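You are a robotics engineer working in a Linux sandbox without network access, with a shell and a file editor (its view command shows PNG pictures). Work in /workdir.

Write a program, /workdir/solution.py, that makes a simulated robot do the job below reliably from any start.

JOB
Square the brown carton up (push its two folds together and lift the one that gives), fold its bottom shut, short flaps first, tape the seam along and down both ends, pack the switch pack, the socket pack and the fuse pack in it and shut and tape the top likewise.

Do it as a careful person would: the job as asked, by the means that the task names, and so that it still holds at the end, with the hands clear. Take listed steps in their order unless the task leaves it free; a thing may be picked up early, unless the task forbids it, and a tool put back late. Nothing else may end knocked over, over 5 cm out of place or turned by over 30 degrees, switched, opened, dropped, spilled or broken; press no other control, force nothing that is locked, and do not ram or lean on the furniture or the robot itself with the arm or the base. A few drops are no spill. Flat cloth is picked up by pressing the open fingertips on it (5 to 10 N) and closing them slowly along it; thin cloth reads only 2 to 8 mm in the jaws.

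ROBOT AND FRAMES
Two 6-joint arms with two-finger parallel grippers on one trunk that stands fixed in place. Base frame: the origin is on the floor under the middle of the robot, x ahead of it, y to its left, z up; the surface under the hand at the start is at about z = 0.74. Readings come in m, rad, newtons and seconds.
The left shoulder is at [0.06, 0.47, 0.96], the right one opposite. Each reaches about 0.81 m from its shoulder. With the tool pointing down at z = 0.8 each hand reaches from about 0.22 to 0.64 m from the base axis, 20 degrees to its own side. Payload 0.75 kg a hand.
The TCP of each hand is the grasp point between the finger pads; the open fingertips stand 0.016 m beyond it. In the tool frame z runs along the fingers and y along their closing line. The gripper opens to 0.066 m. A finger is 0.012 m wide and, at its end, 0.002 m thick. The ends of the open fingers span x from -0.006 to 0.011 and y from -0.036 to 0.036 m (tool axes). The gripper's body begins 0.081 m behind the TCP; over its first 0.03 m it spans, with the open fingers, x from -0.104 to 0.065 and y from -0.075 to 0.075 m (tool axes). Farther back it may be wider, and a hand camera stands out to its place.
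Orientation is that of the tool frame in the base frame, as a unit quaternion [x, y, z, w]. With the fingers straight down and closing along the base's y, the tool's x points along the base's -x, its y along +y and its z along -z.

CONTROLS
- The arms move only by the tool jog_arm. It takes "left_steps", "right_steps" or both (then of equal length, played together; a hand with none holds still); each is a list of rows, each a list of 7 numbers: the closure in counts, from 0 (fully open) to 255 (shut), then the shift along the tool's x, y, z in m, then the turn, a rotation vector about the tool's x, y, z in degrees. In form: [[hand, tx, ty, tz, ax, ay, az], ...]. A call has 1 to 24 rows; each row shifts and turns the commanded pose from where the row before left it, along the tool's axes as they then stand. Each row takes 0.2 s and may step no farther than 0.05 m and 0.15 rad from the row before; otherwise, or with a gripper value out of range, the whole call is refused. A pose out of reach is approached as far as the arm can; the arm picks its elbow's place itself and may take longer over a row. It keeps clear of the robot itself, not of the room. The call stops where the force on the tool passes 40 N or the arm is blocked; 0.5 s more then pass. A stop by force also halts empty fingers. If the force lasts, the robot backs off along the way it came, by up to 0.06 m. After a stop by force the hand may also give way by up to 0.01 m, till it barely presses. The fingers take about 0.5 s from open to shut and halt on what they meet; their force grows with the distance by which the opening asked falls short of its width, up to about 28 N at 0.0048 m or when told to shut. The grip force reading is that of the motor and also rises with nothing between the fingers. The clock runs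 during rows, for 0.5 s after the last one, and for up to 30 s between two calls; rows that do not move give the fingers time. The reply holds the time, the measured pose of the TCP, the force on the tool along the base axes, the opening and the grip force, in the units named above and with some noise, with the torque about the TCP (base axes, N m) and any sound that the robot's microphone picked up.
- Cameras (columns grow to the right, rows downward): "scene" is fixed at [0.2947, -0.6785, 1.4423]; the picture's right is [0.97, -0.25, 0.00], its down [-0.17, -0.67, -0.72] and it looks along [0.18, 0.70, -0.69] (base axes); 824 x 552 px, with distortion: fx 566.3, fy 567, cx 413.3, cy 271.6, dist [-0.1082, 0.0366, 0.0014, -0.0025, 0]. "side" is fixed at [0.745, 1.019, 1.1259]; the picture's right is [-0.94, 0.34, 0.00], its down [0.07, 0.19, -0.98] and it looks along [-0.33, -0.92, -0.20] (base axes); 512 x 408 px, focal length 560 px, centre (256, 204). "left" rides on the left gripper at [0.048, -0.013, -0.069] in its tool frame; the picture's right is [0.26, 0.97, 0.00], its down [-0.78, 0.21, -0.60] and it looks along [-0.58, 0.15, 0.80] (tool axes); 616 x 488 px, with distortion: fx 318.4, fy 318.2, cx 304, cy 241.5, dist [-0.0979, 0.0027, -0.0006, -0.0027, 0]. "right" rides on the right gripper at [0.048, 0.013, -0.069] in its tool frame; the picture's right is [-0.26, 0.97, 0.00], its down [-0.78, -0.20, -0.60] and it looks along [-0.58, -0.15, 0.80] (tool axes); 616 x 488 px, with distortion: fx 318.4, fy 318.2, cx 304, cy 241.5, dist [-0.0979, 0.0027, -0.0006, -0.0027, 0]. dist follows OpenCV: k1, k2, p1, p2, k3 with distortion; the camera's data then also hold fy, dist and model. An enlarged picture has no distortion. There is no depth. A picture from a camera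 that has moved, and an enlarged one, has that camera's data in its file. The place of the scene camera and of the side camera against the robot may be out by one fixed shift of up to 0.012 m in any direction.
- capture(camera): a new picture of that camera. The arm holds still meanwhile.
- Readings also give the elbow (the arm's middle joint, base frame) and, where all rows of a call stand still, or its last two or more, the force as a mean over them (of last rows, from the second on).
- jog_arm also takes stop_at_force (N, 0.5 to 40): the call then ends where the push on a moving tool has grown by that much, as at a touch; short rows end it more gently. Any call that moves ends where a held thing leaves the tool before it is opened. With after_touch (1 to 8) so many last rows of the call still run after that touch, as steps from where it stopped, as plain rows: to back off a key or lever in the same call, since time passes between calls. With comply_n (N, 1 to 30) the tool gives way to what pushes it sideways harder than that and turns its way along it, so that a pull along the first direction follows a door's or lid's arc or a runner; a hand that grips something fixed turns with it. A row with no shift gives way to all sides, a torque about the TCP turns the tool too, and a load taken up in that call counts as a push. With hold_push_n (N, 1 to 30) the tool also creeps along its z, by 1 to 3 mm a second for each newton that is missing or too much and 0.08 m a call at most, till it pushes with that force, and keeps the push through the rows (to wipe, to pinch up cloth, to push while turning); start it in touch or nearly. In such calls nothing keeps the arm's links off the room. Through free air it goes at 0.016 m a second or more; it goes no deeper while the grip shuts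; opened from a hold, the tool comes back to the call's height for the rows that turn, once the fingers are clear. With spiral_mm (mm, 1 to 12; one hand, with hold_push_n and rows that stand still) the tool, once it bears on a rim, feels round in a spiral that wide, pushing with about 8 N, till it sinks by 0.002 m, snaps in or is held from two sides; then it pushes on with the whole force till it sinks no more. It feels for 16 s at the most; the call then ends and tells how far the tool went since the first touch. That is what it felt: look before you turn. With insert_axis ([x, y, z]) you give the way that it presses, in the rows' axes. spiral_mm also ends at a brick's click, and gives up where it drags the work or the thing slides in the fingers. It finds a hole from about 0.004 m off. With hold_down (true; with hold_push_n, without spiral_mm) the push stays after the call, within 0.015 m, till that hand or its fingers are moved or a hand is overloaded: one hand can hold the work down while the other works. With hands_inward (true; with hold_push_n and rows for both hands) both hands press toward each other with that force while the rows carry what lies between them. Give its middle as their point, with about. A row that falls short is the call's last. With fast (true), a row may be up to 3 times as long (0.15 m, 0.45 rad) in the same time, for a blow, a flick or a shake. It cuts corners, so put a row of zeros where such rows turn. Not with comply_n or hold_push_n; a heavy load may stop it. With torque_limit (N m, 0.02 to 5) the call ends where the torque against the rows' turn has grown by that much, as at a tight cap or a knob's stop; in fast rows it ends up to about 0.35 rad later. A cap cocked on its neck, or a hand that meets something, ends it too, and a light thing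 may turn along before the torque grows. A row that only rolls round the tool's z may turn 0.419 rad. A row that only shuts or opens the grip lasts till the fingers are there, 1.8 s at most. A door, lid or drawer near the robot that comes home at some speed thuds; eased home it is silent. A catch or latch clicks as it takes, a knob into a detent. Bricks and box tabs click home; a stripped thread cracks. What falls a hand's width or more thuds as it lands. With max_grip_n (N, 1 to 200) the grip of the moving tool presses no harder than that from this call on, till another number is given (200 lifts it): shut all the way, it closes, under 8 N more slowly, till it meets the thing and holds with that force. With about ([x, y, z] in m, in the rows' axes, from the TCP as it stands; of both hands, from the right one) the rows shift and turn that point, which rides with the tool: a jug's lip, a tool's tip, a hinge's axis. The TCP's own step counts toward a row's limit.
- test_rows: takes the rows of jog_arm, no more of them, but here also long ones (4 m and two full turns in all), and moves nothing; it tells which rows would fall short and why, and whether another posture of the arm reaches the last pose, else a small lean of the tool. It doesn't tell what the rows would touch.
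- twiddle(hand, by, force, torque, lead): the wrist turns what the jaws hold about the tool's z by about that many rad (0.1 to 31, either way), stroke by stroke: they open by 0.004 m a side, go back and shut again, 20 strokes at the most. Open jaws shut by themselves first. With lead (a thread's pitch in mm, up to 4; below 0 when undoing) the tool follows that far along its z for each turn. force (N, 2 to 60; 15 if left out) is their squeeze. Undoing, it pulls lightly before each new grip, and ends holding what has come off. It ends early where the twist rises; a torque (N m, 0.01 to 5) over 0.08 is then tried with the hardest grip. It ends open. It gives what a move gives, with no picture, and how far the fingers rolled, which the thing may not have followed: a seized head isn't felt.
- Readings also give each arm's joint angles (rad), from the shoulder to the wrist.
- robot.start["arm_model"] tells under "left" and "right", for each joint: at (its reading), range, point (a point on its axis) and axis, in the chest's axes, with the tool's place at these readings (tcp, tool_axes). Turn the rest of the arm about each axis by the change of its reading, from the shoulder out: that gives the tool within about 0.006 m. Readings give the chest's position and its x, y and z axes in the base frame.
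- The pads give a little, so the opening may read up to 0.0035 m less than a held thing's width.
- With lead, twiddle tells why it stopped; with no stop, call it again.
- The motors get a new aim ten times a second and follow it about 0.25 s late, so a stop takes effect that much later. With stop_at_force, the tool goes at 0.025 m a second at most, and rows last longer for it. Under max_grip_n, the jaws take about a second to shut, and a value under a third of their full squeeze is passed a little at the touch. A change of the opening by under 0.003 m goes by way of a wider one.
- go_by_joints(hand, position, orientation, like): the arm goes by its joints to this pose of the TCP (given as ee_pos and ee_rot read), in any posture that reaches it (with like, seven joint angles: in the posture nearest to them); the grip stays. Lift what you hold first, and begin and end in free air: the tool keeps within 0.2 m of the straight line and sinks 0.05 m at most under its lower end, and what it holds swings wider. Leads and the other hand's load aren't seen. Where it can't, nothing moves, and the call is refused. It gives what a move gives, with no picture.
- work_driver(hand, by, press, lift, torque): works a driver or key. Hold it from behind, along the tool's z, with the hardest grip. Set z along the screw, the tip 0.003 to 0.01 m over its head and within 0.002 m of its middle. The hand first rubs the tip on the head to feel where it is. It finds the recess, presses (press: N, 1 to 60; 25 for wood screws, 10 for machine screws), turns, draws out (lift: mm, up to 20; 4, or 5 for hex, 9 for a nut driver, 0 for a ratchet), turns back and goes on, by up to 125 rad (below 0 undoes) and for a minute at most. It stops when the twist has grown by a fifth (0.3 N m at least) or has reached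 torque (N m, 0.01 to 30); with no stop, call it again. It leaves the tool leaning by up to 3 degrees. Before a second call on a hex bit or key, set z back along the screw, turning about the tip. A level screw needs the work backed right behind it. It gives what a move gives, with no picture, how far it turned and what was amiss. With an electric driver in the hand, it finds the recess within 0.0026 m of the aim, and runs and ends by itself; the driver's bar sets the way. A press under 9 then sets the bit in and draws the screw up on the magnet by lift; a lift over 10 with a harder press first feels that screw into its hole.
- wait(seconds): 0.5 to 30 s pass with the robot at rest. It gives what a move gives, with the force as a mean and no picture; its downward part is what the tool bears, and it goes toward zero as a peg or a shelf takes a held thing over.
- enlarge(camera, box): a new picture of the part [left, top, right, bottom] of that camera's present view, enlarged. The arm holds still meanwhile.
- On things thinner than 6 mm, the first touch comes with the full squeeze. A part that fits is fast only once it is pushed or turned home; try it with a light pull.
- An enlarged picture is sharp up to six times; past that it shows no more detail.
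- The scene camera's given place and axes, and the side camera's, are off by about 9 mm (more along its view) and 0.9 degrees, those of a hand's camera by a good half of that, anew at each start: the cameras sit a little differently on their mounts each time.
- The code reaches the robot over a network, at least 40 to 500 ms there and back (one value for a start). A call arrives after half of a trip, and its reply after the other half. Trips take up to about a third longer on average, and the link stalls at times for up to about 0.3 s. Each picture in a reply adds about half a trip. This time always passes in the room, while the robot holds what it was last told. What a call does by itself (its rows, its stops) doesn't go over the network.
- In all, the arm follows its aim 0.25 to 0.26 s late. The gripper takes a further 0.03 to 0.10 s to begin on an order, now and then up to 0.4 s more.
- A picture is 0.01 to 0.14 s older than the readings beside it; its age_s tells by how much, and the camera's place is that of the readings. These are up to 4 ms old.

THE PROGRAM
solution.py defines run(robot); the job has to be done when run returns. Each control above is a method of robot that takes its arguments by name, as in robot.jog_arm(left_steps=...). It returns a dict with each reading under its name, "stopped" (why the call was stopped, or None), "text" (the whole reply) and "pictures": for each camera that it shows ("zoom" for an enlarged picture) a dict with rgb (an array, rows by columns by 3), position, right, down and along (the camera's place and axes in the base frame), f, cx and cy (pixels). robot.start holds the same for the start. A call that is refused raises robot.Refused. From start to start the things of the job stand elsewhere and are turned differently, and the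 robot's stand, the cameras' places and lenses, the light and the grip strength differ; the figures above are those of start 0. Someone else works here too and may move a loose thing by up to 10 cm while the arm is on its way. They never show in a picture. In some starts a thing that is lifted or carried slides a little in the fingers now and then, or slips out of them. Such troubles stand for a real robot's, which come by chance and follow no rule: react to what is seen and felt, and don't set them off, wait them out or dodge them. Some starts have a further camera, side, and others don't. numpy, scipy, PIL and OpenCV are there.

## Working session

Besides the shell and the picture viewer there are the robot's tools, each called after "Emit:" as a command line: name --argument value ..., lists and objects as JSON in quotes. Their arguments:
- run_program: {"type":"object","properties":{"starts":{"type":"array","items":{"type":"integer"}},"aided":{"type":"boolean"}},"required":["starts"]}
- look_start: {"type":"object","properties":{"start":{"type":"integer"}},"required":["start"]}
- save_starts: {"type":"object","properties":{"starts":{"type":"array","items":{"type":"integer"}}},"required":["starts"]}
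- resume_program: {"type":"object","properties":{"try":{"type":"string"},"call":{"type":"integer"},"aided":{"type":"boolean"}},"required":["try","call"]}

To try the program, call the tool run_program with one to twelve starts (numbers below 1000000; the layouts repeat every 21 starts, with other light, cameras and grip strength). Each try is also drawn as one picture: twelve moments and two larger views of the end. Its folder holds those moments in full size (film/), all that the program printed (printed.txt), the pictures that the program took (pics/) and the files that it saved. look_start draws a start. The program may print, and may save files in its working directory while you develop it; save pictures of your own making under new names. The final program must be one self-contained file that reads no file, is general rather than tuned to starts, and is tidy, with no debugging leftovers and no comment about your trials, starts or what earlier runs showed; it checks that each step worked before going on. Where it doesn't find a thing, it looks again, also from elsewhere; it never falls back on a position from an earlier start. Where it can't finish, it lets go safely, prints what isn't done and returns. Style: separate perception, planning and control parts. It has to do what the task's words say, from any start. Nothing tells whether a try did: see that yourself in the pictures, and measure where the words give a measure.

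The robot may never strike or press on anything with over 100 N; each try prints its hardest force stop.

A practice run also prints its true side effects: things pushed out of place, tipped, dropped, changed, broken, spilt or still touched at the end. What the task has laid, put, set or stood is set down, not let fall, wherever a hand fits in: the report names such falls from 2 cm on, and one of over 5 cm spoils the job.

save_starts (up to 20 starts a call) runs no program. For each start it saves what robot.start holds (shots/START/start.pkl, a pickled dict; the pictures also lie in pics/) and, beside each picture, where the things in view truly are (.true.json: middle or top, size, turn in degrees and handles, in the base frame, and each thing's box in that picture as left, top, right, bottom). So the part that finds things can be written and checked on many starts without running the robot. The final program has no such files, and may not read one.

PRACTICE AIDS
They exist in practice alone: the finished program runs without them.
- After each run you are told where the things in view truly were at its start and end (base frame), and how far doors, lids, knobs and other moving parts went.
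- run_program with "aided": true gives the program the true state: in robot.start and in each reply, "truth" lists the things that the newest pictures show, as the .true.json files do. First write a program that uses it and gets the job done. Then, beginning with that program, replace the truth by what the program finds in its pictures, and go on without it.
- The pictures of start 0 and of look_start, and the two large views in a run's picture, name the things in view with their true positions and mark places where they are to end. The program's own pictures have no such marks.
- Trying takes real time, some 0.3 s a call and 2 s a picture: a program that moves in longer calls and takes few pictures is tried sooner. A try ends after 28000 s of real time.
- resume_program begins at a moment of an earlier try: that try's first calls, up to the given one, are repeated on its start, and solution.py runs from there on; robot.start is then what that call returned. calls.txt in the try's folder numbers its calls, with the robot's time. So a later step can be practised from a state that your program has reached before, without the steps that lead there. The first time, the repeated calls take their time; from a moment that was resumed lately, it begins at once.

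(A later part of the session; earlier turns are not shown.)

```bash
cd /workdir && cat src/p5_moves.py
```

```text
# ======================================================================================
# Planning: where things go
# ======================================================================================

DOWN = np.diag([-1.0, 1.0, -1.0])
WORK = Carton(0.38, -0.09, -42, lying=False, corner=90)    # both hands reach all sides of it here
RELAY = block("relay", (0.49, -0.05, 0), (0.6, 0.07, 1))    # where the right hand leaves a pack for the left
LANE = 0.33                                      # how far from the flat carton's middle the hands reach out low
PACKING_LEAN = {"switch pack": 30, "socket pack": 30, "fuse pack": 10}


def outline(half):
    """Points round a rectangle, at a height at which the packs and the gun are met."""
    return Box("", vec(0, 0, 0), np.eye(3), vec(*half[:2], 0)).edges(0.012)[0][::2] * vec(*half[:2], 0) + 0.765 * Z


def laid(points, places):
    """The points moved to each place (x, y, yaw)."""
    turned = points @ np.swapaxes(axis_turns(2, np.radians(places[..., 2])), -1, -2)
    return turned + (places * vec(1, 1, 0))[..., None, :]


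def gap(points, boxes):
    return np.min([box.distance(points).min(-1) for box in boxes] + [np.ones(points.shape[:-2])], axis=0)


def pack_gap(pack, boxes):
    return gap(laid(outline(np.array(pack.size) / 2), vec(pack.x, pack.y, pack.yaw)), boxes)


def stretch(points, shoulder):
    """How far points on the table lie beyond the place where that shoulder's hand can surely slide things."""
    return np.linalg.norm(points[..., :2] - shoulder[:2], axis=-1) - 0.69


def is_inside(carton, pack):
    return carton.ground().distance(pack.centre) < -0.02


def nearer_hand(arms, point):
    """The hand that is to look at a point: the left one, unless it lies well to the right."""
    left, right = (np.linalg.norm(arms[hand].shoulder - point) for hand in HANDS)
    return "left" if left < right + 0.1 else "right"


def with_corner(carton, corner, slid=0.0):
    """The lying carton opened to another angle, its left fold having slid by so much."""
    x, y, _ = carton.centre + (0.075 * (cos(corner) - cos(carton.corner)) + slid) * carton.axes[:, 0]
    return replace(carton, x=x, y=y, corner=corner)


def work_place(scene):
    """Where the carton is to stand: as near to the best place as the gun leaves room."""
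    def room(carton):
        ground = carton.ground()
        return min(gap(laid(outline(ground.half), vec(carton.x, carton.y, carton.yaw)), scene.gun.boxes()), 0.07)
    return max((replace(WORK, y=WORK.y + shift) for shift in (0, 0.01, 0.02, 0.03, 0.04)), key=room)


def work_zone(work):
    """The ground that the standing carton and the hands at its ends take."""
    ground = work.ground()
    return [ground.grown(0.03), ground.grown(vec(0.075, -0.025, 0))]


def squaring_zone(flat):
    """The ground that the flat carton and the hands at its folds take."""
    ground = flat.ground()
    lane = block("lane", (-LANE, -0.022, -1), (LANE, 0.022, 1))
    return [ground.grown(0.012), lane.placed(ground.centre, ground.axes)]


def squaring_place(scene, shoulder):
    """The place for the flat carton that leaves room at both folds and needs the least to be moved.

    If the carton is moved at all, it is to end with some room to spare. A pack that lies
    out of the left shoulder's reach has to be able to pass behind it.
    """
    farthest = 0.46 if all(stretch(pack.centre, shoulder) < 0.03 for pack in scene.packs.values()) else 0.385
    flat, fixed, options = scene.carton, scene.gun.boxes() + scene.fixtures + [PLATFORM], []
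    shifts = np.array([[dx, dy, 0] for dx, dy in itertools.product(np.linspace(-0.14, 0.14, 29), repeat=2)])
    for yaw in {flat.yaw, -78, -90, -102}:
        turned = replace(flat, yaw=yaw)
        places = vec(flat.x, flat.y, yaw) + shifts
        rim = laid(outline(flat.ground().half), places)
        lane = laid(outline((LANE, 0.015)), places)
        moved = np.linalg.norm(shifts, axis=1) + abs(yaw - flat.yaw) / 1000
        spare = 0.01 * (moved > 1e-6)
        faults = np.array([0.006 - gap(rim, fixed), 0.012 - gap(lane, fixed), 0.19 - rim[..., 0].min(-1),
                           -0.05 - scene.on_table(rim).min(-1), places[:, 0] - farthest, -0.235 - places[:, 1]])
        cost = 30 * np.maximum(faults + spare, 0).sum(0) + moved + 6 * spare + (yaw > -72)
        for pack in scene.packs.values():
            points = laid(outline(np.array(pack.size) / 2), vec(pack.x, pack.y, pack.yaw)) - shifts[:, None]
            cost += 0.07 * (gap(points, squaring_zone(turned)) < spare)
        options.append((cost.min(), *places[cost.argmin()]))
    _, x, y, yaw = min(options)
    return replace(flat, x=x, y=y, yaw=yaw)


def pack_places(scene, pack, zone, work, shoulder):
    """Places to which a pack can slide, with how bad each is: in the zone, or awkward to pack from.

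    The first one is where it lies now.
    """
    steps = np.linspace(-0.18, 0.18, 25)
    moves = np.array([(0, 0, 0), *itertools.product(steps, steps, range(-90, 91, 15))])
    start, rim = vec(pack.x, pack.y, pack.yaw), outline(np.array(pack.size) / 2)
    others = [box for own in scene.packs.values() if own.name != pack.name for box in own.boxes()]
    solid = others + scene.gun.boxes() + scene.fixtures + [scene.carton.ground(), PLATFORM]
    for share in (1, 0.75, 0.5, 0.3, 0.15):
        points = laid(rim, start + share * moves)
        free = gap(points, solid) >= min(0.012 * share, gap(laid(rim, start), solid) - 0.001)
        borne = scene.on_table(points).min(-1) >= (0.008 if share == 1 else -0.02)
        moves = moves[free & borne | ~moves.any(1)]
    places = start + moves
    points, lean = laid(rim, places), PACKING_LEAN[pack.name]
    wrists = laid((HAND + TIP[2]) * np.array([[sign * sin(lean), 0, cos(lean)] for sign in (1, -1)]), places)
    reach = np.linalg.norm(wrists + 0.755 * Z - shoulder, axis=-1).min(-1)
    awkward = np.maximum([reach - 0.555, 0.025 - gap(points, others), 0.1 - gap(points, [work.ground()]),
                          0.25 - points[..., 0].min(-1)], 0).sum(0)
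    return places, 10 * np.maximum(0.014 - gap(points, zone), 0) + np.where(stretch(places, shoulder) < 0.005, awkward, 0.3)


# ======================================================================================
# Planning: the hands' moves for each step
# ======================================================================================

def sliding_plans(thing, goal, spot, size):
    """Press the open fingertips on a spot of a thing's top and slide it. Labels are openings."""
    plans = []
    for bearing, lean in itertools.product(range(0, 360, 30), (-36, -27, -15, 0, 15, 27, 36)):
        chord = min(size[0] / max(abs(sin(bearing)), 0.01), size[1] / max(abs(cos(bearing)), 0.01))
        grip = Grip(spot + TIP_WIDTH / 2 * abs(sin(lean)) * Z, turn(Z, bearing) @ turn(Y, -lean) @ DOWN)
        (start, tool), (end, end_tool) = (grip.on(vec(x, y, TABLE), turn(Z, yaw)) for x, y, yaw in (thing, goal))
        opening = min(OPEN, chord - 0.026)
        plans.append(Plan([[(start + 0.06 * Z, tool)], [(start, tool)], [(end, end_tool)], [(end + 0.06 * Z, end_tool)]],
                          abs(lean) / 100 + 20 * (OPEN - opening), opening))
    return plans


# The carton only gives if each fold is pushed at the height of its crease. With the rear finger on
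# the table, the leaning hand's opening sets the height of the front one.
SQUARING_OPENINGS = {"left": 0.0, "right": 0.009}
SQUARING = [(5, 9, 13), (20, 30), (40, 55, 70, 90, 105)]     # angles of the walls, stage by stage
SQUARING_SLIDE = 0.05                            # the left fold comes in by this much, away from the packs


def squaring_plans(arm, carton):
    """Fingertips push the two folds together, and the right one lifts its fold past square.

    Stages: over the fold, beside it, against it, those of SQUARING, and the left hand's retreat.
    """
    u = carton.axes[:, 0]
    inward = u if arm.hand == "left" else -u
    left = vec(carton.x, carton.y, TABLE) - (0.11 + 0.075 * cos(carton.corner)) * u
    half = SQUARING_OPENINGS[arm.hand] / 2 + TIP_THICKNESS
    plans = []
    for sign, aside in itertools.product((1, -1), (0, -15, 15) if arm.hand == "left" else (0,)):
        def pose(angle, past=0.002, up=0.0):
            angle = max(angle, carton.corner)
            fold = left + (carton.corner < 10) * np.interp(angle, (30, 70), (0, 1)) * (SQUARING_SLIDE * u + 0.002 * Z)
            if arm.hand == "left":
                lean = np.interp(angle, (30, 80), (30, 48))
                tool = turn(u, aside * min((lean - 30) / 10, 1)) @ frame(pointing((u, lean)), sign * u)
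            else:
                fold = fold + 0.22 * u + 0.15 * (cos(angle) * u + sin(angle - 2) * Z)
                tool = frame(pointing((-u, 30)), sign * u)
            point = fold + (past - half * cos(30)) * inward + (half * sin(30) + up) * Z
            return point, arm.within_reach(point, tool)

        ends = [(0, 0), (-0.025, 0.008), (-0.055, 0.035)] if arm.hand == "left" else [(0.014, -0.012), *[(0.02, -0.022)] * 2]
        plans.append(Plan([[pose(0, -0.012, 0.06)], [pose(0, -0.012, 0.008), pose(0, -0.008, 0.002)],
                           [pose(0, up=0.0015), pose(0)], *[[pose(angle) for angle in angles] for angles in SQUARING],
                           [pose(105, past, up) for past, up in ends]], abs(aside) / 40))
    return plans


def turning_plans(arm, carton, goal, roll):
    """Three fingertips clamp the end walls, lift the carton, roll it and set it down.

    The right hand is open and rolls; the left one is shut and serves as a pivot.
    Stages: above, beside, touching, carrying, setting down, letting go, away.
    """
    spot = 0.01 * (Y if carton.lying else -Z if roll else 0 * Z)
    level = turn(Z, -carton.yaw) @ carton.axes
    high, bearing = vec(goal.x - 0.005, goal.y + 0.005, 0.95), -70
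    if arm.hand == "left":
        inward, twists, tilts = X, (0, 180, 25, 155, 205, 335), itertools.product((30, 42), (30, 42))
    else:
        inward, twists = -X, [k + twist for k in (0, 180) for twist in (0, -25, 25, -50, 50)]
        tilts = itertools.product((-42, -28, 28, 42), (-45, -30, 30, 45))
    plans = []
    for (first, last), twist in itertools.product(tilts, twists):
        def pose(centre, yaw, rolled, tilt, apart=HALF_LENGTH + BOARD / 2):
            axes = turn(Z, yaw) @ turn(X, rolled) @ level
            tool = (turn(Z, yaw) if arm.hand == "left" else axes) @ turn(X, twist) @ frame(inward, Y)
            normal, way = tool[:, 2], -np.sign(np.cross(tool[:, 1], tool[:, 2])[2]) if arm.hand == "left" else 1
            tool = tool @ turn(Y, way * tilt)
            point = centre + axes @ spot - apart * normal
            point = point - TIP_WIDTH / 2 * np.clip(3 * tool[:, 0] @ normal, -1, 1) * tool[:, 0]
            return point, arm.within_reach(point, tool) if apart > 0.12 or arm.hand == "left" else tool

        start, end = (carton.centre, carton.yaw, 0), (goal.centre, goal.yaw, roll)
        carry = [pose(carton.centre + 0.035 * Z, *start[1:], first)]
        carry += [pose(high, bearing, roll * share, 30 if arm.hand == "left" else (first + share * (last - first)) / 2)
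                  for share in np.linspace(0, 1, abs(roll) // 30 + 1) if roll]
        plans.append(Plan([[pose(carton.centre + 0.12 * Z, *start[1:], first, 0.145)], [pose(*start, first, 0.131)],
                           [pose(*start, first)], carry + [pose(goal.centre + 0.04 * Z, *end[1:], last)],
                           [pose(goal.centre - 0.002 * Z, *end[1:], last)], [pose(*end, last, 0.135)],
                           [pose(goal.centre + 0.13 * Z, *end[1:], last, 0.15)]],
                          (abs(wrap(twist, 180)) + abs(first) + abs(last)) / 200))
    return plans


def flap_plans(arm, carton, long, goal):
    """Shut fingers swing two facing flaps to the goal angle, pushing against each other.

    Stages: above, beside the flap, swinging, away.
    """
    side = (3 if arm.hand == "left" else 2) if long else (0 if arm.hand == "left" else 1)
    hinge, start = carton.hinge(side)[0], carton.upper[side]
    inward = unit(carton.hinge(side ^ 1)[0] - hinge)
    way = 1 if goal > 0 else -1
    if way < 0:
        leans = (-90, 0), (25, 20)
    else:
        leans = ((-30, 25, 92), (35, 30, 40)) if long else ((-60, 0, 60, 120, 158), (42, 27, 22, 13, 5))
    sweep = np.linspace(min(start, goal - 20) if way > 0 else start, goal, 9)
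    if long and arm.hand == "left":
        aside = (25, 38, 0), (15, 30, 0), (10, 15, 0.3)
    else:
        aside = (0, 0, 0), (8, 0, 0.2), *([(8, -12, 0.4), (8, 12, 0.4)] if long else [])
    plans = []
    for sign, (upright, along, cost) in itertools.product((1, -1), aside):
        def pose(angle, radius=None):
            radius = radius or np.interp(angle, (25, 82) if long else (110, 158), (0.057, 0.047))
            point = hinge + radius * (cos(angle) * Z + sin(angle) * inward)
            point = point + way * BOARD * (sin(angle) * Z - cos(angle) * inward)
            slant = pointing((inward, np.interp(angle, *leans) - upright), (carton.axes[:, 0], along))
            return point, arm.within_reach(point, frame(slant, sign * inward))

        before = sweep[0] - way * 20
        away = [pose(0.65 * goal, 0.062 if long else 0.057), pose(0.35 * goal, 0.075 if way > 0 else 0.062)]
        plans.append(Plan([[pose(np.clip(before + way * 8, -70, 20), 0.125)], [pose(before)],
                           [pose(angle) for angle in sweep], away + [pose(way * 10, 0.135)]], cost))
    return plans


TUCKING_OPENINGS = (OPEN, OPEN, 0.054, 0.042)


def tucking_plans(arm, carton):
    """Both short flaps are held down while the right hand's outer finger folds the far long flap on to them.

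    Stages: above, over the flap, holding it down, folding, away.
    """
    u, w, _ = carton.axes.T
    plans = []
    for sign, lean in itertools.product((1, -1), (10, 20, 30)):
        def left(height):
            point = carton.at(-0.062, -0.02, SHORT_HINGE + height)
            return point, arm.within_reach(point, frame(pointing((u, lean + 15)), sign * w))

        def right(across, height, tilt, opening=OPEN, back=0.0):
            tool = turn(u, tilt) @ frame(pointing((-u, lean)), sign * w)
            inner = carton.at(0.064, across, SHORT_HINGE + height) - back * tool[:, 2]
            point = inner + sign * opening / 2 * tool[:, 1]
            return point, arm.within_reach(point, tool)

        if arm.hand == "left":
            stages = [[left(0.11)], [left(0.06)], [left(0.035), left(-0.003)], [left(-0.003)] * 4,
                      [left(-0.003), left(0.03), left(0.12)]]
        else:
            stages = [[right(0.056, 0.11, 8)], [right(0.056, 0.05, 8)], [right(0.032, 0.04, 5), right(0.026, -0.014, 3)],
                      [right(0.023, -0.014, *own) for own in zip((20, 40, 40, 40), TUCKING_OPENINGS)],
                      [right(0.03, -0.012, 22), right(0.034, -0.012, 22, back=0.04), right(0.036, 0, 22, back=0.115)]]
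        plans.append(Plan(stages, abs(lean - 20) / 50))
    return plans


def pack_grips(pack):
    """Grips across a pack, leaning along it. Each comes with a cost."""
    for end, roll, lean, shift in itertools.product((0, 180), (0, 180), (0, 8, 16, 24, 30, 36), (0, 0.012, 0.022, 0.03)):
        if shift < pack.size[0] / 3.5:
            point = turn(Z, end) @ vec(-shift, 0, 0.013 - pack.size[2] / 2)
            yield Grip(point, turn(Z, end) @ turn(Y, -lean) @ DOWN @ turn(Z, roll)), 15 * shift + lean / 200


def pack_slots(scene, pack):
    """Where a pack may go: the two large ones stacked at one end of the floor, the small one at the other."""
    carton, floor = scene.carton, TABLE + 2 * BOARD
    if pack.name == "fuse pack":
        places = [(along, yaw, floor) for along, yaw in ((-0.06, 0), (-0.06, 180), (-0.058, 90), (-0.058, -90))]
    else:
        foot = floor + (pack.name == "socket pack") * PACK_SIZES["switch pack"][2]
        places = [(0.047, yaw, foot) for yaw in (0, 180)]
    return [replace(pack, x=carton.at(along, 0, 0)[0], y=carton.at(along, 0, 0)[1], yaw=carton.yaw + yaw, foot=foot)
            for along, yaw, foot in places]


def picking_plan(pack, grip):
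    point, tool = grip.on(pack.centre, pack.axes)
    return Plan([[(point + 0.06 * Z, tool)], [(point, tool)], [(point + 0.07 * Z, tool)]])


def placing_plan(carton, slot, grip):
    """Stages: over the carton, low inside it, set down, away."""
    point, tool = grip.on(slot.centre, slot.axes)
    aside = carton.axes[:, 0] * (-0.009 if slot.name != "fuse pack" else 0)
    over = aside + (0.925 - slot.foot) * Z
    return Plan([[(point + over, tool)], [(point + aside + 0.006 * Z, tool)],
                 [(point + 0.005 * Z, tool), (point - 0.002 * Z, tool)], [(point + over - 0.03 * Z, tool)]], label=slot)


# The hand slants along the gun's handle, so that the handle's end bears on the palm.
GUN_SLANT = turn(Y, -46) @ np.diag([1.0, -1.0, -1.0])
GUN_GRIP = Grip(vec(0.0455, 0, 0.003) + GUN_SLANT @ TIP, GUN_SLANT)


def gun_plans(gun):
    """The hand may come a little askew; the jaws then draw the gun into line."""
    plans = []
    for askew in (0, -2, 2, -4, 4, -7, 7):
        point, tool = GUN_GRIP.on(gun.centre, gun.axes)
        plans.append(Plan([[(point + height * Z, turn(Z, askew) @ tool)] for height in (0.1, 0.03, 0, 0.12)],
                          abs(askew) / 10))
    return plans


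# The roller's way: along the seam, over the shut flaps, and the gun's pitch. It is told into the
# card by as much as makes the soft arm press.
TAPING = {"ready": [(0.16, 0.03, 85)],
          "beside": [(0.147, -0.045, 85)] * 2,
          "up": [(0.106, -0.045, 85), (0.094, -0.045, 85), (0.094, -0.027, 85), (0.094, -0.009, 85)],
          "over": [(0.098, 0.002, 85), (0.103, 0.009, 85)],
          "on": [(0.1, 0.001, 83), (0.085, 0.001, 77)],
          "held": [(0.07, 0, 72), (0.05, 0, 70), (0.03, 0, 70)],
          "along": [(0, 0, 65), (-0.03, -0.001, 60), (-0.06, -0.002, 52), (-0.09, -0.002, 45), (-0.107, -0.002, 42)],
          "round": [(-0.118, 0, 40), (-0.138, -0.008, 37)],
          "down": [(-0.112, -0.009, 36), (-0.103, -0.009, 36), (-0.103, -0.027, 35), (-0.103, -0.047, 35)],
          "cut": [(-0.128, -0.05, 60), (-0.16, -0.04, 62), (-0.165, 0.07, 66)]}


def taping_pose(carton, grip, along, height, pitch):
    axes = carton.axes @ turn(Y, pitch) @ turn(X, 90)
    return grip.on(carton.at(along, 0, SHUT + height) - axes @ ROLLER, axes)


def taping_plan(carton, grip, stages=tuple(TAPING)):
    return Plan([[taping_pose(carton, grip, *step) for step in TAPING[name]] for name in stages])


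def holding_plans(arm, carton, astride):
    """The left hand holds the carton down: astride the seam at its end, or beside the tape in its middle.

    Stages: above, pressing, away.
    """
    u, w, _ = carton.axes.T
    if astride:
        options = [(carton.at(-0.075, 0, SHUT), frame(pointing((u, 48)), w) @ turn(Z, roll)) for roll in (0, 180)]
    else:
        options = [(carton.at(along, 0.055, SHUT), frame(pointing((u, lean), (-w, 60 - lean)), u) @ turn(Z, roll))
                   for along in (0.02, 0.04) for lean in (35, 22) for roll in range(0, 360, 45)]
    plans = []
    for point, tool in options:
        tool = arm.within_reach(point - 0.02 * Z, tool)
        plans.append(Plan([[(point + 0.075 * Z, tool)], [(point - 0.003 * Z, tool)],
                           [(point + 0.02 * Z, tool), (point + 0.06 * Z - 0.07 * tool[:, 2], tool)]]))
    return plans


# ======================================================================================
# Control: the tape gun's roller
# ======================================================================================

class Roller:
    """Guides the held gun's roller over a carton. Places count along the seam, across it and over it."""

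    def __init__(self, mover, carton, grip):
        self.mover, self.control, self.carton = mover, mover.control, carton
        self.grip = self.seen = grip
        self.aside = 0.0                         # how far the gun is told off the seam to keep on it

    def place(self):
        centre, axes = self.grip.carried(*self.control.pose("right"))
        return (centre + axes @ ROLLER - self.carton.at(0, 0, SHUT)) @ self.carton.axes

    def correct(self, error):
        """The roller is truly less far along by that much than its place says."""
        axes = self.grip.carried(*self.control.pose("right"))[1]
        self.grip = Grip(self.grip.point + axes.T @ self.carton.axes @ error, self.grip.axes)
        if np.linalg.norm(self.grip.point - self.seen.point) > 0.03:
            raise Snag("the carton is not felt where it was seen")

    def roll(self, way, face=None, step=0.004):
        """Roll along the way, feeling the face with that normal if there is one. Returns the rips heard."""
        heard = len(self.control.sounds)
        for along, height, pitch in way:
            point, tool = taping_pose(self.carton, self.grip, along, height, pitch)
            stopped = self.mover.follow({"right": [(point + self.aside * self.carton.axes[:, 1], tool)]}, step)
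            self.control.check_hold("right", HANDLE_WIDTH)
            place = self.place()
            if stopped or abs(place[0] - along) > 0.042:
                raise Snag("the gun is held up")
            self.aside = np.clip(self.aside - 0.6 * place[1], -0.015, 0.015)
            if face is not None:
                self.correct((place @ face - abs(face[0]) * (HALF_LENGTH + BOARD / 2) - ROLLER_RADIUS) * face)
        return self.control.sounds[heard:].count("rip")

    def climb(self, goal):
        """Raise the roller till it gets over the first corner. Returns the rips heard."""
        rips = 0
        while self.place()[0] > HALF_LENGTH + 0.003:
            self.correct(0.003 * Z)
            rips += self.roll([goal])
        return rips

    def lift_off(self):
        along, _, height = self.place()
        self.control.aim["right"] = self.control.measured("right")
        self.mover.shift("right", 0.12 * along * self.carton.axes[:, 0] + 0.01 * Z, 0.004)
        self.mover.shift("right", (0.1 - height) * Z, 0.01)
```

```bash
cd /workdir && awk '$1>=409' runs/067_start16/log.txt | cut -c1-230 | head -140
```

```text
== 6 open the top flaps wide @285 0s (378 -91 792) y-43 h90 u-0 c92 (-0 0 1 1)
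== 7 pack the switch pack @323 38s (374 -90 792) y-46 h90 u-0 c92 (-60 -60 -17 -15)
== 8 pack the socket pack @344 67s (373 -90 792) y-46 h90 u-0 c92 (-60 -60 -17 -15)
== 9 pack the fuse pack @372 110s (373 -90 792) y-46 h90 u-0 c92 (-60 -60 -17 -15)
409 t0 capt take:1724<take
409 see lying n2 q[0.0, 0.94] 1s err (-0 -0) -0.2 
== 10 fold the top shut @409 163s (368 -87 792) y-47 h90 u-0 c92 (-60 -60 -17 -15)
410 t1055 jog_ begin:1971<swing L20(210 79 877) F(-0 -1 3) w0 | (368 -87 792) y-47 h90 u-0 c92 (-60 -60 -17 -15)
411 t1061 jog_ begin:1971<swing R24(760 -370 1058) F(-13 -4 -2) w0 | (368 -87 792) y-47 h90 u-0 c92 (-60 -60 -17 -15)
412 t1065 jog_ begin:1971<swing R17(526 -262 882) F(-14 -2 1) w0 | (368 -87 792) y-47 h90 u-0 c92 (-60 -60 -17 -15)
413 t1067 jog_ swing:2146<fold_top L6(252 33 845) F(-3 5 4) w0 R6(481 -216 842) F(14 5 -3) w0 | (368 -87 792) y-47 h90 u-0 c92 (-58 -60 -17 -15)
414 t1068 jog_ swing:2147<fold_top L2(255 28 863) F(-1 0 -6) w0 R2(478 -212 861) F(13 4 -5) w0 | (368 -87 792) y-47 h90 u-0 c92 (-48 -54 -17 -15)
415 t1070 jog_ swing:2147<fold_top L3(264 21 880) F(-3 6 -2) w0 R3(473 -205 880) F(14 4 -3) w0 | (368 -87 792) y-47 h90 u-0 c92 (-33 -39 -17 -15)
416 t1071 jog_ swing:2147<fold_top L3(277 8 892) F(-5 9 -1) w0 R3(461 -193 891) F(13 4 -2) w0 | (368 -87 792) y-47 h90 u-0 c92 (-16 -23 -17 -15)
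417 t1072 jog_ swing:2147<fold_top L3(289 -6 897) F(-6 9 -0) w0 R3(447 -177 897) F(12 5 -2) w0 | (368 -87 792) y-47 h90 u-0 c92 (2 -5 -17 -15)
418 t1074 jog_ swing:2147<fold_top L3(304 -23 895) F(-6 9 0) w0 R3(433 -162 895) F(12 6 -0) w0 | (368 -87 792) y-47 h90 u-0 c92 (23 15 -17 -15)
419 t1075 jog_ swing:2147<fold_top L3(315 -35 886) F(-6 10 1) w0 R3(421 -149 885) F(12 4 0) w0 | (368 -87 792) y-47 h90 u-0 c92 (41 36 -17 -15)
420 t1076 jog_ swing:2147<fold_top L3(325 -45 870) F(-8 13 0) w0 R3(412 -139 871) F(4 -0 4) w0 | (368 -87 792) y-47 h90 u-0 c92 (61 57 -17 -15)
421 t1078 jog_ swing:2147<fold_top L3(331 -51 853) F(-7 12 3) w0 R3(407 -133 852) F(1 -1 7) w0 | (368 -87 792) y-47 h90 u-0 c92 (78 79 -17 -15)
422 t1079 jog_ swing:2147<fold_top L3(332 -52 833) F(-6 10 3) w0 R3(406 -131 831) F(1 -2 6) w0 | (368 -87 792) y-47 h90 u-0 c92 (97 103 -17 -15)
423 t1088 wait swing:2149<fold_top L0(332 -53 832) F(-5 7 2) w0 R0(407 -131 829) F(2 -2 7) w0 | (368 -87 792) y-47 h90 u-0 c92 (99 104 -17 -15)
424 t1091 jog_ swing:2150<fold_top L11(305 -24 973) F(1 -1 -5) w0 R11(431 -160 974) F(1 0 -5) w0 | (368 -87 792) y-47 h90 u-0 c92 (56 62 -17 -15)
425 t1093 jog_ look:1809<find_carton L5(315 51 1052) F(4 -9 2) w66 | (368 -87 792) y-47 h90 u-0 c92 (56 62 -17 -15)
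426 t1095 jog_ look:1809<find_carton R6(384 -243 1050) F(10 5 2) w66 | (368 -87 792) y-47 h90 u-0 c92 (56 62 -17 -15)
427 t0 capt take:1724<take
428 t0 capt take:1724<take
428 see carton n2 q[0.74] 1s err (-0 1) -0.1 c0 (1 2 -1 2) 
429 t1100 jog_ begin:1971<tuck L13(306 -56 949) F(1 -0 3) w0 | (368 -87 792) y-47 h90 u-0 c92 (56 62 -17 -15)
430 t1104 jog_ begin:1971<tuck R14(472 -75 957) F(-12 -9 -2) w66 | (368 -87 792) y-47 h90 u-0 c92 (56 62 -17 -15)
431 t1105 jog_ tuck:2186<fold_top L5(305 -56 900) F(1 -1 4) w0 R5(471 -75 895) F(-1 0 4) w66 | (368 -87 792) y-47 h90 u-0 c92 (56 62 -17 -15)
432 t1109 jog_ tuck:2187<fold_top L15(305 -58 841) F(1 -1 6) w0 R15(453 -94 836) F(1 1 8) w66 | (368 -87 792) y-47 h90 u-0 c92 (94 104 -17 -14)
433 t1110 jog_ tuck:2190<fold_top R3(447 -95 844) F(8 8 1) w66 | (368 -87 792) y-47 h90 u-0 c92 (94 104 -17 5)
434 t1112 jog_ tuck:2190<fold_top R4(445 -101 855) F(8 6 1) w66 | (366 -93 792) y-50 h90 u-0 c92 (95 104 -17 15)
435 t1114 jog_ tuck:2190<fold_top R2(444 -103 856) F(6 6 2) w54 | (365 -95 792) y-50 h90 u-0 c92 (96 99 -17 20)
436 t1115 jog_ tuck:2190<fold_top R2(441 -105 854) F(6 4 5) w44 | (365 -95 792) y-50 h90 u-0 c92 (96 96 -17 27)
437 t1124 wait tuck:2191<fold_top L0(304 -57 839) F(0 -1 6) w0 R0(440 -106 854) F(3 4 3) w42 | (364 -95 792) y-51 h90 u-0 c92 (98 96 -17 29)
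438 t1128 jog_ tuck:2193<fold_top L15(304 -56 958) F(-0 -2 -5) w0 R15(468 -161 943) F(1 1 -5) w66 | (363 -97 792) y-52 h90 u-0 c92 (87 68 -17 12)
439 t1130 jog_ look:1809<find_carton L7(306 66 1044) F(2 -8 1) w66 | (363 -97 792) y-52 h90 u-0 c92 (87 68 -17 12)
440 t1132 jog_ look:1809<find_carton R7(450 -240 1036) F(-6 -1 -1) w66 | (363 -97 792) y-52 h90 u-0 c92 (87 68 -17 12)
441 t0 capt take:1724<take
442 t0 capt take:1724<take
442 see carton n2 q[0.79] 1s err (2 3) -0.3 c2 (0 -2 -3 1) 
443 t1139 jog_ begin:1971<swing L24(418 -47 972) F(-9 10 -3) w0 | (363 -97 792) y-52 h90 u-0 c92 (87 68 -17 12)
444 t1144 jog_ begin:1971<swing R18(252 -195 945) F(1 0 3) w0 | (363 -97 792) y-52 h90 u-0 c92 (87 68 -17 12)
445 t1145 go_b begin:1971<swing R0(252 -191 949) F(1 0 -5) w0 | (363 -97 792) y-52 h90 u-0 c92 (87 68 -17 12)
446 t1147 jog_ swing:2146<fold_top L6(426 -40 902) F(0 -2 2) w0 R6(272 -175 881) F(-2 -3 2) w0 | (363 -97 792) y-52 h90 u-0 c92 (87 68 -17 12)
447 t1148 jog_ swing:2147<fold_top L2(412 -52 899) F(7 -7 -0) w0 R2(286 -163 894) F(-5 -6 -0) w0 | (363 -97 792) y-52 h90 u-0 c92 (87 67 -13 12)
448 t1149 jog_ swing:2147<fold_top L2(415 -55 901) F(-7 11 2) w0 R2(295 -155 898) F(-5 -8 -2) w0 | (363 -97 792) y-52 h90 u-0 c92 (87 67 -4 12)
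449 t1150 jog_ swing:2147<fold_top L2(420 -55 897) F(9 0 9) w0 R2(304 -150 898) F(-13 -19 4) w0 | (365 -96 792) y-52 h90 u-0 c92 (87 68 2 12)
450 t1152 jog_ swing:2147<fold_top L3(435 -46 898) F(13 8 13) w0 R3(312 -137 898) F(-22 -27 10) w0 | (376 -85 792) y-55 h90 u-0 c92 (86 68 2 12)
451 t1153 jog_ swing:2150<fold_top L5(427 -39 900) F(-1 0 -3) w0 R5(274 -172 886) F(3 6 -2) w0 | (363 -92 792) y-49 h90 u-0 c92 (86 68 -5 12)
452 t1155 jog_ swing:2152<fold_top L5(419 -45 967) F(2 0 -5) w0 R5(251 -191 949) F(0 0 -5) w0 | (363 -92 792) y-49 h90 u-0 c92 (86 68 -5 12)
453 t1157 jog_ look:1809<find_carton L6(427 48 1047) F(9 -7 2) w66 | (363 -92 792) y-49 h90 u-0 c92 (86 68 -5 12)
454 t1159 jog_ look:1809<find_carton R6(214 -154 1048) F(1 1 -2) w66 | (363 -92 792) y-49 h90 u-0 c92 (86 68 -5 12)
455 t0 capt take:1724<take
456 t0 capt take:1724<take
456 see carton n2 q[0.84] 1s err (2 -3) 0.9 c-1 (-2 1 -1 -0) 
457 t1167 jog_ begin:1971<tuck L24(327 -67 970) F(0 -0 2) w0 | (363 -92 792) y-49 h90 u-0 c92 (86 68 -5 12)
458 t1168 jog_ begin:1971<tuck L1(302 -64 950) F(-0 -0 3) w0 | (363 -92 792) y-49 h90 u-0 c92 (86 68 -5 12)
459 t1168 go_b begin:1971<tuck L0(306 -64 952) F(-2 7 -1) w0 | (363 -92 792) y-49 h90 u-0 c92 (86 68 -5 12)
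460 t1171 jog_ begin:1971<tuck R9(472 -93 956) F(-12 -8 -2) w66 | (363 -92 792) y-49 h90 u-0 c92 (86 68 -5 12)
461 t1172 go_b begin:1971<tuck R0(470 -87 956) F(-12 -9 -2) w66 | (363 -92 792) y-49 h90 u-0 c92 (86 68 -5 12)
462 t1174 jog_ tuck:2186<fold_top L5(306 -63 899) F(-0 -1 3) w0 R5(470 -87 896) F(1 1 3) w66 | (363 -92 792) y-49 h90 u-0 c92 (86 68 -5 12)
463 t1178 jog_ tuck:2187<fold_top L15(307 -64 841) F(-0 0 6) w0 R15(450 -104 838) F(-3 -2 10) w66 | (363 -92 792) y-49 h90 u-0 c92 (94 102 -5 12)
464 t1179 jog_ tuck:2190<fold_top R3(442 -104 844) F(7 6 2) w66 | (363 -92 792) y-49 h90 u-0 c92 (94 104 -5 13)
465 t1181 jog_ tuck:2190<fold_top R4(437 -108 855) F(6 6 1) w66 | (363 -92 792) y-49 h90 u-0 c92 (94 104 -5 22)
466 t1182 jog_ tuck:2190<fold_top R2(436 -110 855) F(8 7 2) w54 | (362 -94 792) y-49 h90 u-0 c92 (95 99 -5 27)
467 t1183 jog_ tuck:2190<fold_top R2(435 -112 854) F(5 7 3) w43 | (362 -95 792) y-49 h90 u-0 c92 (95 96 -5 34)
468 t1192 wait tuck:2191<fold_top L0(307 -63 839) F(-0 1 4) w0 R0(434 -113 854) F(4 6 4) w43 | (364 -94 792) y-50 h90 u-0 c92 (96 96 -5 34)
469 t1196 jog_ tuck:2193<fold_top L15(308 -62 958) F(0 -0 -5) w0 R15(462 -171 943) F(0 1 -5) w66 | (361 -97 792) y-51 h90 u-0 c92 (87 73 -5 16)
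470 t1198 jog_ look:1809<find_carton L7(304 56 1045) F(3 -7 1) w66 | (361 -97 792) y-51 h90 u-0 c92 (87 73 -5 16)
471 t1200 jog_ look:1809<find_carton R7(446 -249 1036) F(-6 -2 -2) w66 | (361 -97 792) y-51 h90 u-0 c92 (87 73 -5 16)
472 t0 capt take:1724<take
473 t0 capt take:1724<take
473 see carton n2 q[0.78] 1s err (2 2) -0.4 c1 (0 -1 -2 1) 
474 t1207 jog_ begin:1971<swing L24(411 -53 970) F(-8 11 -3) w0 | (361 -97 792) y-51 h90 u-0 c92 (87 73 -5 16)
475 t1212 jog_ begin:1971<swing R17(266 -178 960) F(4 6 0) w0 | (361 -97 792) y-51 h90 u-0 c92 (87 73 -5 16)
476 t1214 jog_ swing:2146<fold_top L6(420 -44 901) F(0 -1 4) w0 R6(278 -169 891) F(0 2 3) w0 | (361 -97 792) y-51 h90 u-0 c92 (87 73 -5 16)
477 t1215 jog_ swing:2147<fold_top L2(407 -56 899) F(-2 4 -1) w0 R2(292 -157 899) F(-4 -6 -1) w0 | (361 -98 792) y-51 h90 u-0 c92 (87 73 -5 16)
478 t1216 jog_ swing:2147<fold_top L2(409 -56 899) F(-6 12 1) w0 R2(300 -149 899) F(-7 -10 0) w0 | (362 -96 792) y-52 h90 u-0 c92 (87 73 2 16)
479 t1217 jog_ swing:2147<fold_top L2(421 -54 900) F(5 6 9) w0 R2(307 -142 899) F(-16 -18 6) w0 | (370 -91 792) y-54 h90 u-0 c92 (87 73 3 16)
480 t1219 jog_ swing:2147<fold_top L2(435 -49 900) F(4 -4 1) w0 R2(313 -132 898) F(-1 -0 2) w0 | (381 -84 792) y-57 h90 u-0 c92 (86 74 3 16)
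480 ['swing:2147', 'fold_top'] STOP stopped in row 2 (right hand): the force on the tool passed its limit at 40 N (the readings are from after the
481 t1220 jog_ swing:2150<fold_top L4(424 -45 914) F(3 -4 -4) w0 R4(283 -165 900) F(3 6 -1) w0 | (381 -84 792) y-57 h90 u-0 c92 (86 74 -4 16)
482 t1222 jog_ swing:2152<fold_top L5(411 -54 981) F(1 -0 -4) w0 R5(270 -176 968) F(1 0 -4) w0 | (381 -84 792) y-57 h90 u-0 c92 (86 73 -4 16)
483 t1224 jog_ look:1809<find_carton L6(422 47 1061) F(9 -7 1) w66 | (381 -84 792) y-57 h90 u-0 c92 (86 73 -4 16)
484 t1226 jog_ look:1809<find_carton R6(210 -114 1059) F(0 0 -4) w66 | (381 -84 792) y-57 h90 u-0 c92 (86 73 -4 16)
485 t0 capt take:1724<take
486 t0 capt take:1724<take
486 see carton n2 q[0.85] 1s err (1 -2) 0.6 c-0 (-5 2 1 1) 
487 t1229 jog_ begin:1971<swing L4(434 -51 986) F(-11 10 -4) w0 | (381 -84 792) y-57 h90 u-0 c92 (86 73 -4 16)
488 t1230 go_b begin:1971<swing L0(436 -51 973) F(-1 0 2) w0 | (381 -84 792) y-57 h90 u-0 c92 (86 73 -4 16)
489 t1236 jog_ begin:1971<swing R24(319 -78 1074) F(1 -0 1) w0 | (381 -84 792) y-57 h90 u-0 c92 (86 73 -4 16)
490 t1238 jog_ begin:1971<swing R5(288 -151 970) F(-1 1 2) w0 | (381 -84 792) y-57 h90 u-0 c92 (86 73 -4 16)
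491 t1239 go_b begin:1971<swing R0(285 -151 962) F(-0 -2 1) w0 | (381 -84 792) y-57 h90 u-0 c92 (86 73 -4 16)
492 t1241 jog_ swing:2146<fold_top L6(446 -42 902) F(0 -2 3) w0 R6(293 -147 893) F(-1 1 4) w0 | (381 -84 792) y-57 h90 u-0 c92 (86 73 -4 16)
493 t1242 jog_ swing:2147<fold_top L2(433 -51 895) F(11 -9 -2) w0 R2(309 -135 899) F(-4 -7 0) w0 | (380 -84 792) y-57 h90 u-0 c92 (86 73 -2 16)
494 t1244 jog_ swing:2147<fold_top L2(437 -48 895) F(14 -9 -1) w0 R2(316 -129 898) F(-10 -10 -0) w0 | (384 -82 792) y-57 h90 u-0 c92 (86 74 3 16)
495 t1245 jog_ swing:2147<fold_top L3(444 -45 895) F(10 5 6) w0 R3(322 -124 897) F(-16 -17 6) w0 | (390 -78 792) y-59 h90 u-0 c92 (86 74 3 16)
496 t1246 jog_ swing:2147<fold_top L2(455 -42 896) F(13 6 11) w0 R2(330 -117 891) F(-22 -22 13) w0 | (399 -74 792) y-59 h90 u-0 c92 (86 74 3 17)
497 t1248 jog_ swing:2150<fold_top L5(449 -41 902) F(-10 9 -0) w0 R5(293 -146 894) F(4 6 -2) w0 | (387 -82 792) y-54 h90 u-0 c92 (86 74 -3 16)
498 t1250 jog_ swing:2152<fold_top L5(438 -49 966) F(1 -0 -5) w0 R5(285 -151 965) F(1 1 -4) w0 | (387 -82 792) y-54 h90 u-0 c92 (86 74 -3 16)
499 t1252 jog_ look:1809<find_carton L6(445 55 1046) F(12 -7 2) w66 | (387 -82 792) y-54 h90 u-0 c92 (86 74 -3 16)
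500 t1254 jog_ look:1809<find_carton R5(230 -146 1047) F(2 1 -5) w66 | (387 -82 792) y-54 h90 u-0 c92 (86 74 -3 16)
501 t0 capt take:1724<take
502 t0 capt take:1724<take
502 see carton n2 q[0.54] 1s err (-1 -3) 1.9 c-1 (10 7 0 -2) 
503 t1257 jog_ begin:1971<swing L4(440 -43 970) F(-10 10 -3) w0 | (387 -82 792) y-54 h90 u-0 c92 (86 74 -3 16)
504 t1258 jog_ begin:1971<swing R3(293 -156 962) F(-1 -0 3) w0 | (387 -82 792) y-54 h90 u-0 c92 (86 74 -3 16)
505 t1260 jog_ swing:2146<fold_top L6(450 -36 900) F(1 -2 4) w0 R6(301 -150 893) F(-0 1 3) w0 | (387 -82 792) y-54 h90 u-0 c92 (86 74 -3 16)
506 t1261 jog_ swing:2147<fold_top L2(436 -46 896) F(12 -10 -1) w0 R2(316 -138 899) F(-4 -6 1) w0 | (386 -83 792) y-54 h90 u-0 c92 (86 74 -3 16)
507 t1262 jog_ swing:2147<fold_top L2(439 -45 896) F(12 -8 -1) w0 R2(323 -132 899) F(-8 -9 1) w0 | (388 -82 792) y-55 h90 u-0 c92 (86 74 3 16)
508 t1264 jog_ swing:2147<fold_top L2(447 -41 896) F(8 5 6) w0 R2(331 -127 897) F(-15 -18 5) w0 | (395 -78 792) y-55 h90 u-0 c92 (86 74 3 17)
509 t1265 jog_ swing:2147<fold_top L2(457 -39 896) F(13 7 12) w0 R2(336 -121 889) F(-22 -22 12) w0 | (403 -75 792) y-56 h90 u-0 c92 (86 74 3 17)
510 t1267 jog_ swing:2150<fold_top L5(452 -36 901) F(-9 9 0) w0 R5(301 -150 895) F(4 5 -1) w0 | (391 -82 792) y-52 h90 u-0 c92 (86 74 -3 16)
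511 t1268 jog_ swing:2152<fold_top L5(443 -42 965) F(1 -1 -5) w0 R5(294 -155 964) F(1 -0 -6) w0 | (391 -82 792) y-52 h90 u-0 c92 (86 74 -3 16)
512 t1270 jog_ look:1809<find_carton L6(448 56 1047) F(11 -7 2) w66 | (391 -82 792) y-52 h90 u-0 c92 (86 74 -3 16)
513 t1272 jog_ look:1809<find_carton R5(234 -146 1048) F(1 1 -4) w66 | (391 -82 792) y-52 h90 u-0 c92 (86 74 -3 16)
514 t0 capt take:1724<take
515 t0 capt take:1724<take
515 see carton n2 q[0.52] 1s err (0 -4) 1.6 c-2 (1 10 1 0) 
TROUBLE Failure('the top flaps do not stay folded') [('fold_top', 2179)]
end @515 (391 -82 792) y-52 h90 u-0 c92 (86 74 -3 16)
516 t1278 jog_ withdraw:2405 L17(389 271 1462) F(5 -2 4) w66 | (391 -82 792) y-52 h90 u-0 c92 (86 74 -3 16)
517 t1283 jog_ withdraw:2405 R22(462 -482 1449) F(-5 -0 -5) w66 | (391 -82 792) y-52 h90 u-0 c92 (86 74 -3 16)
```

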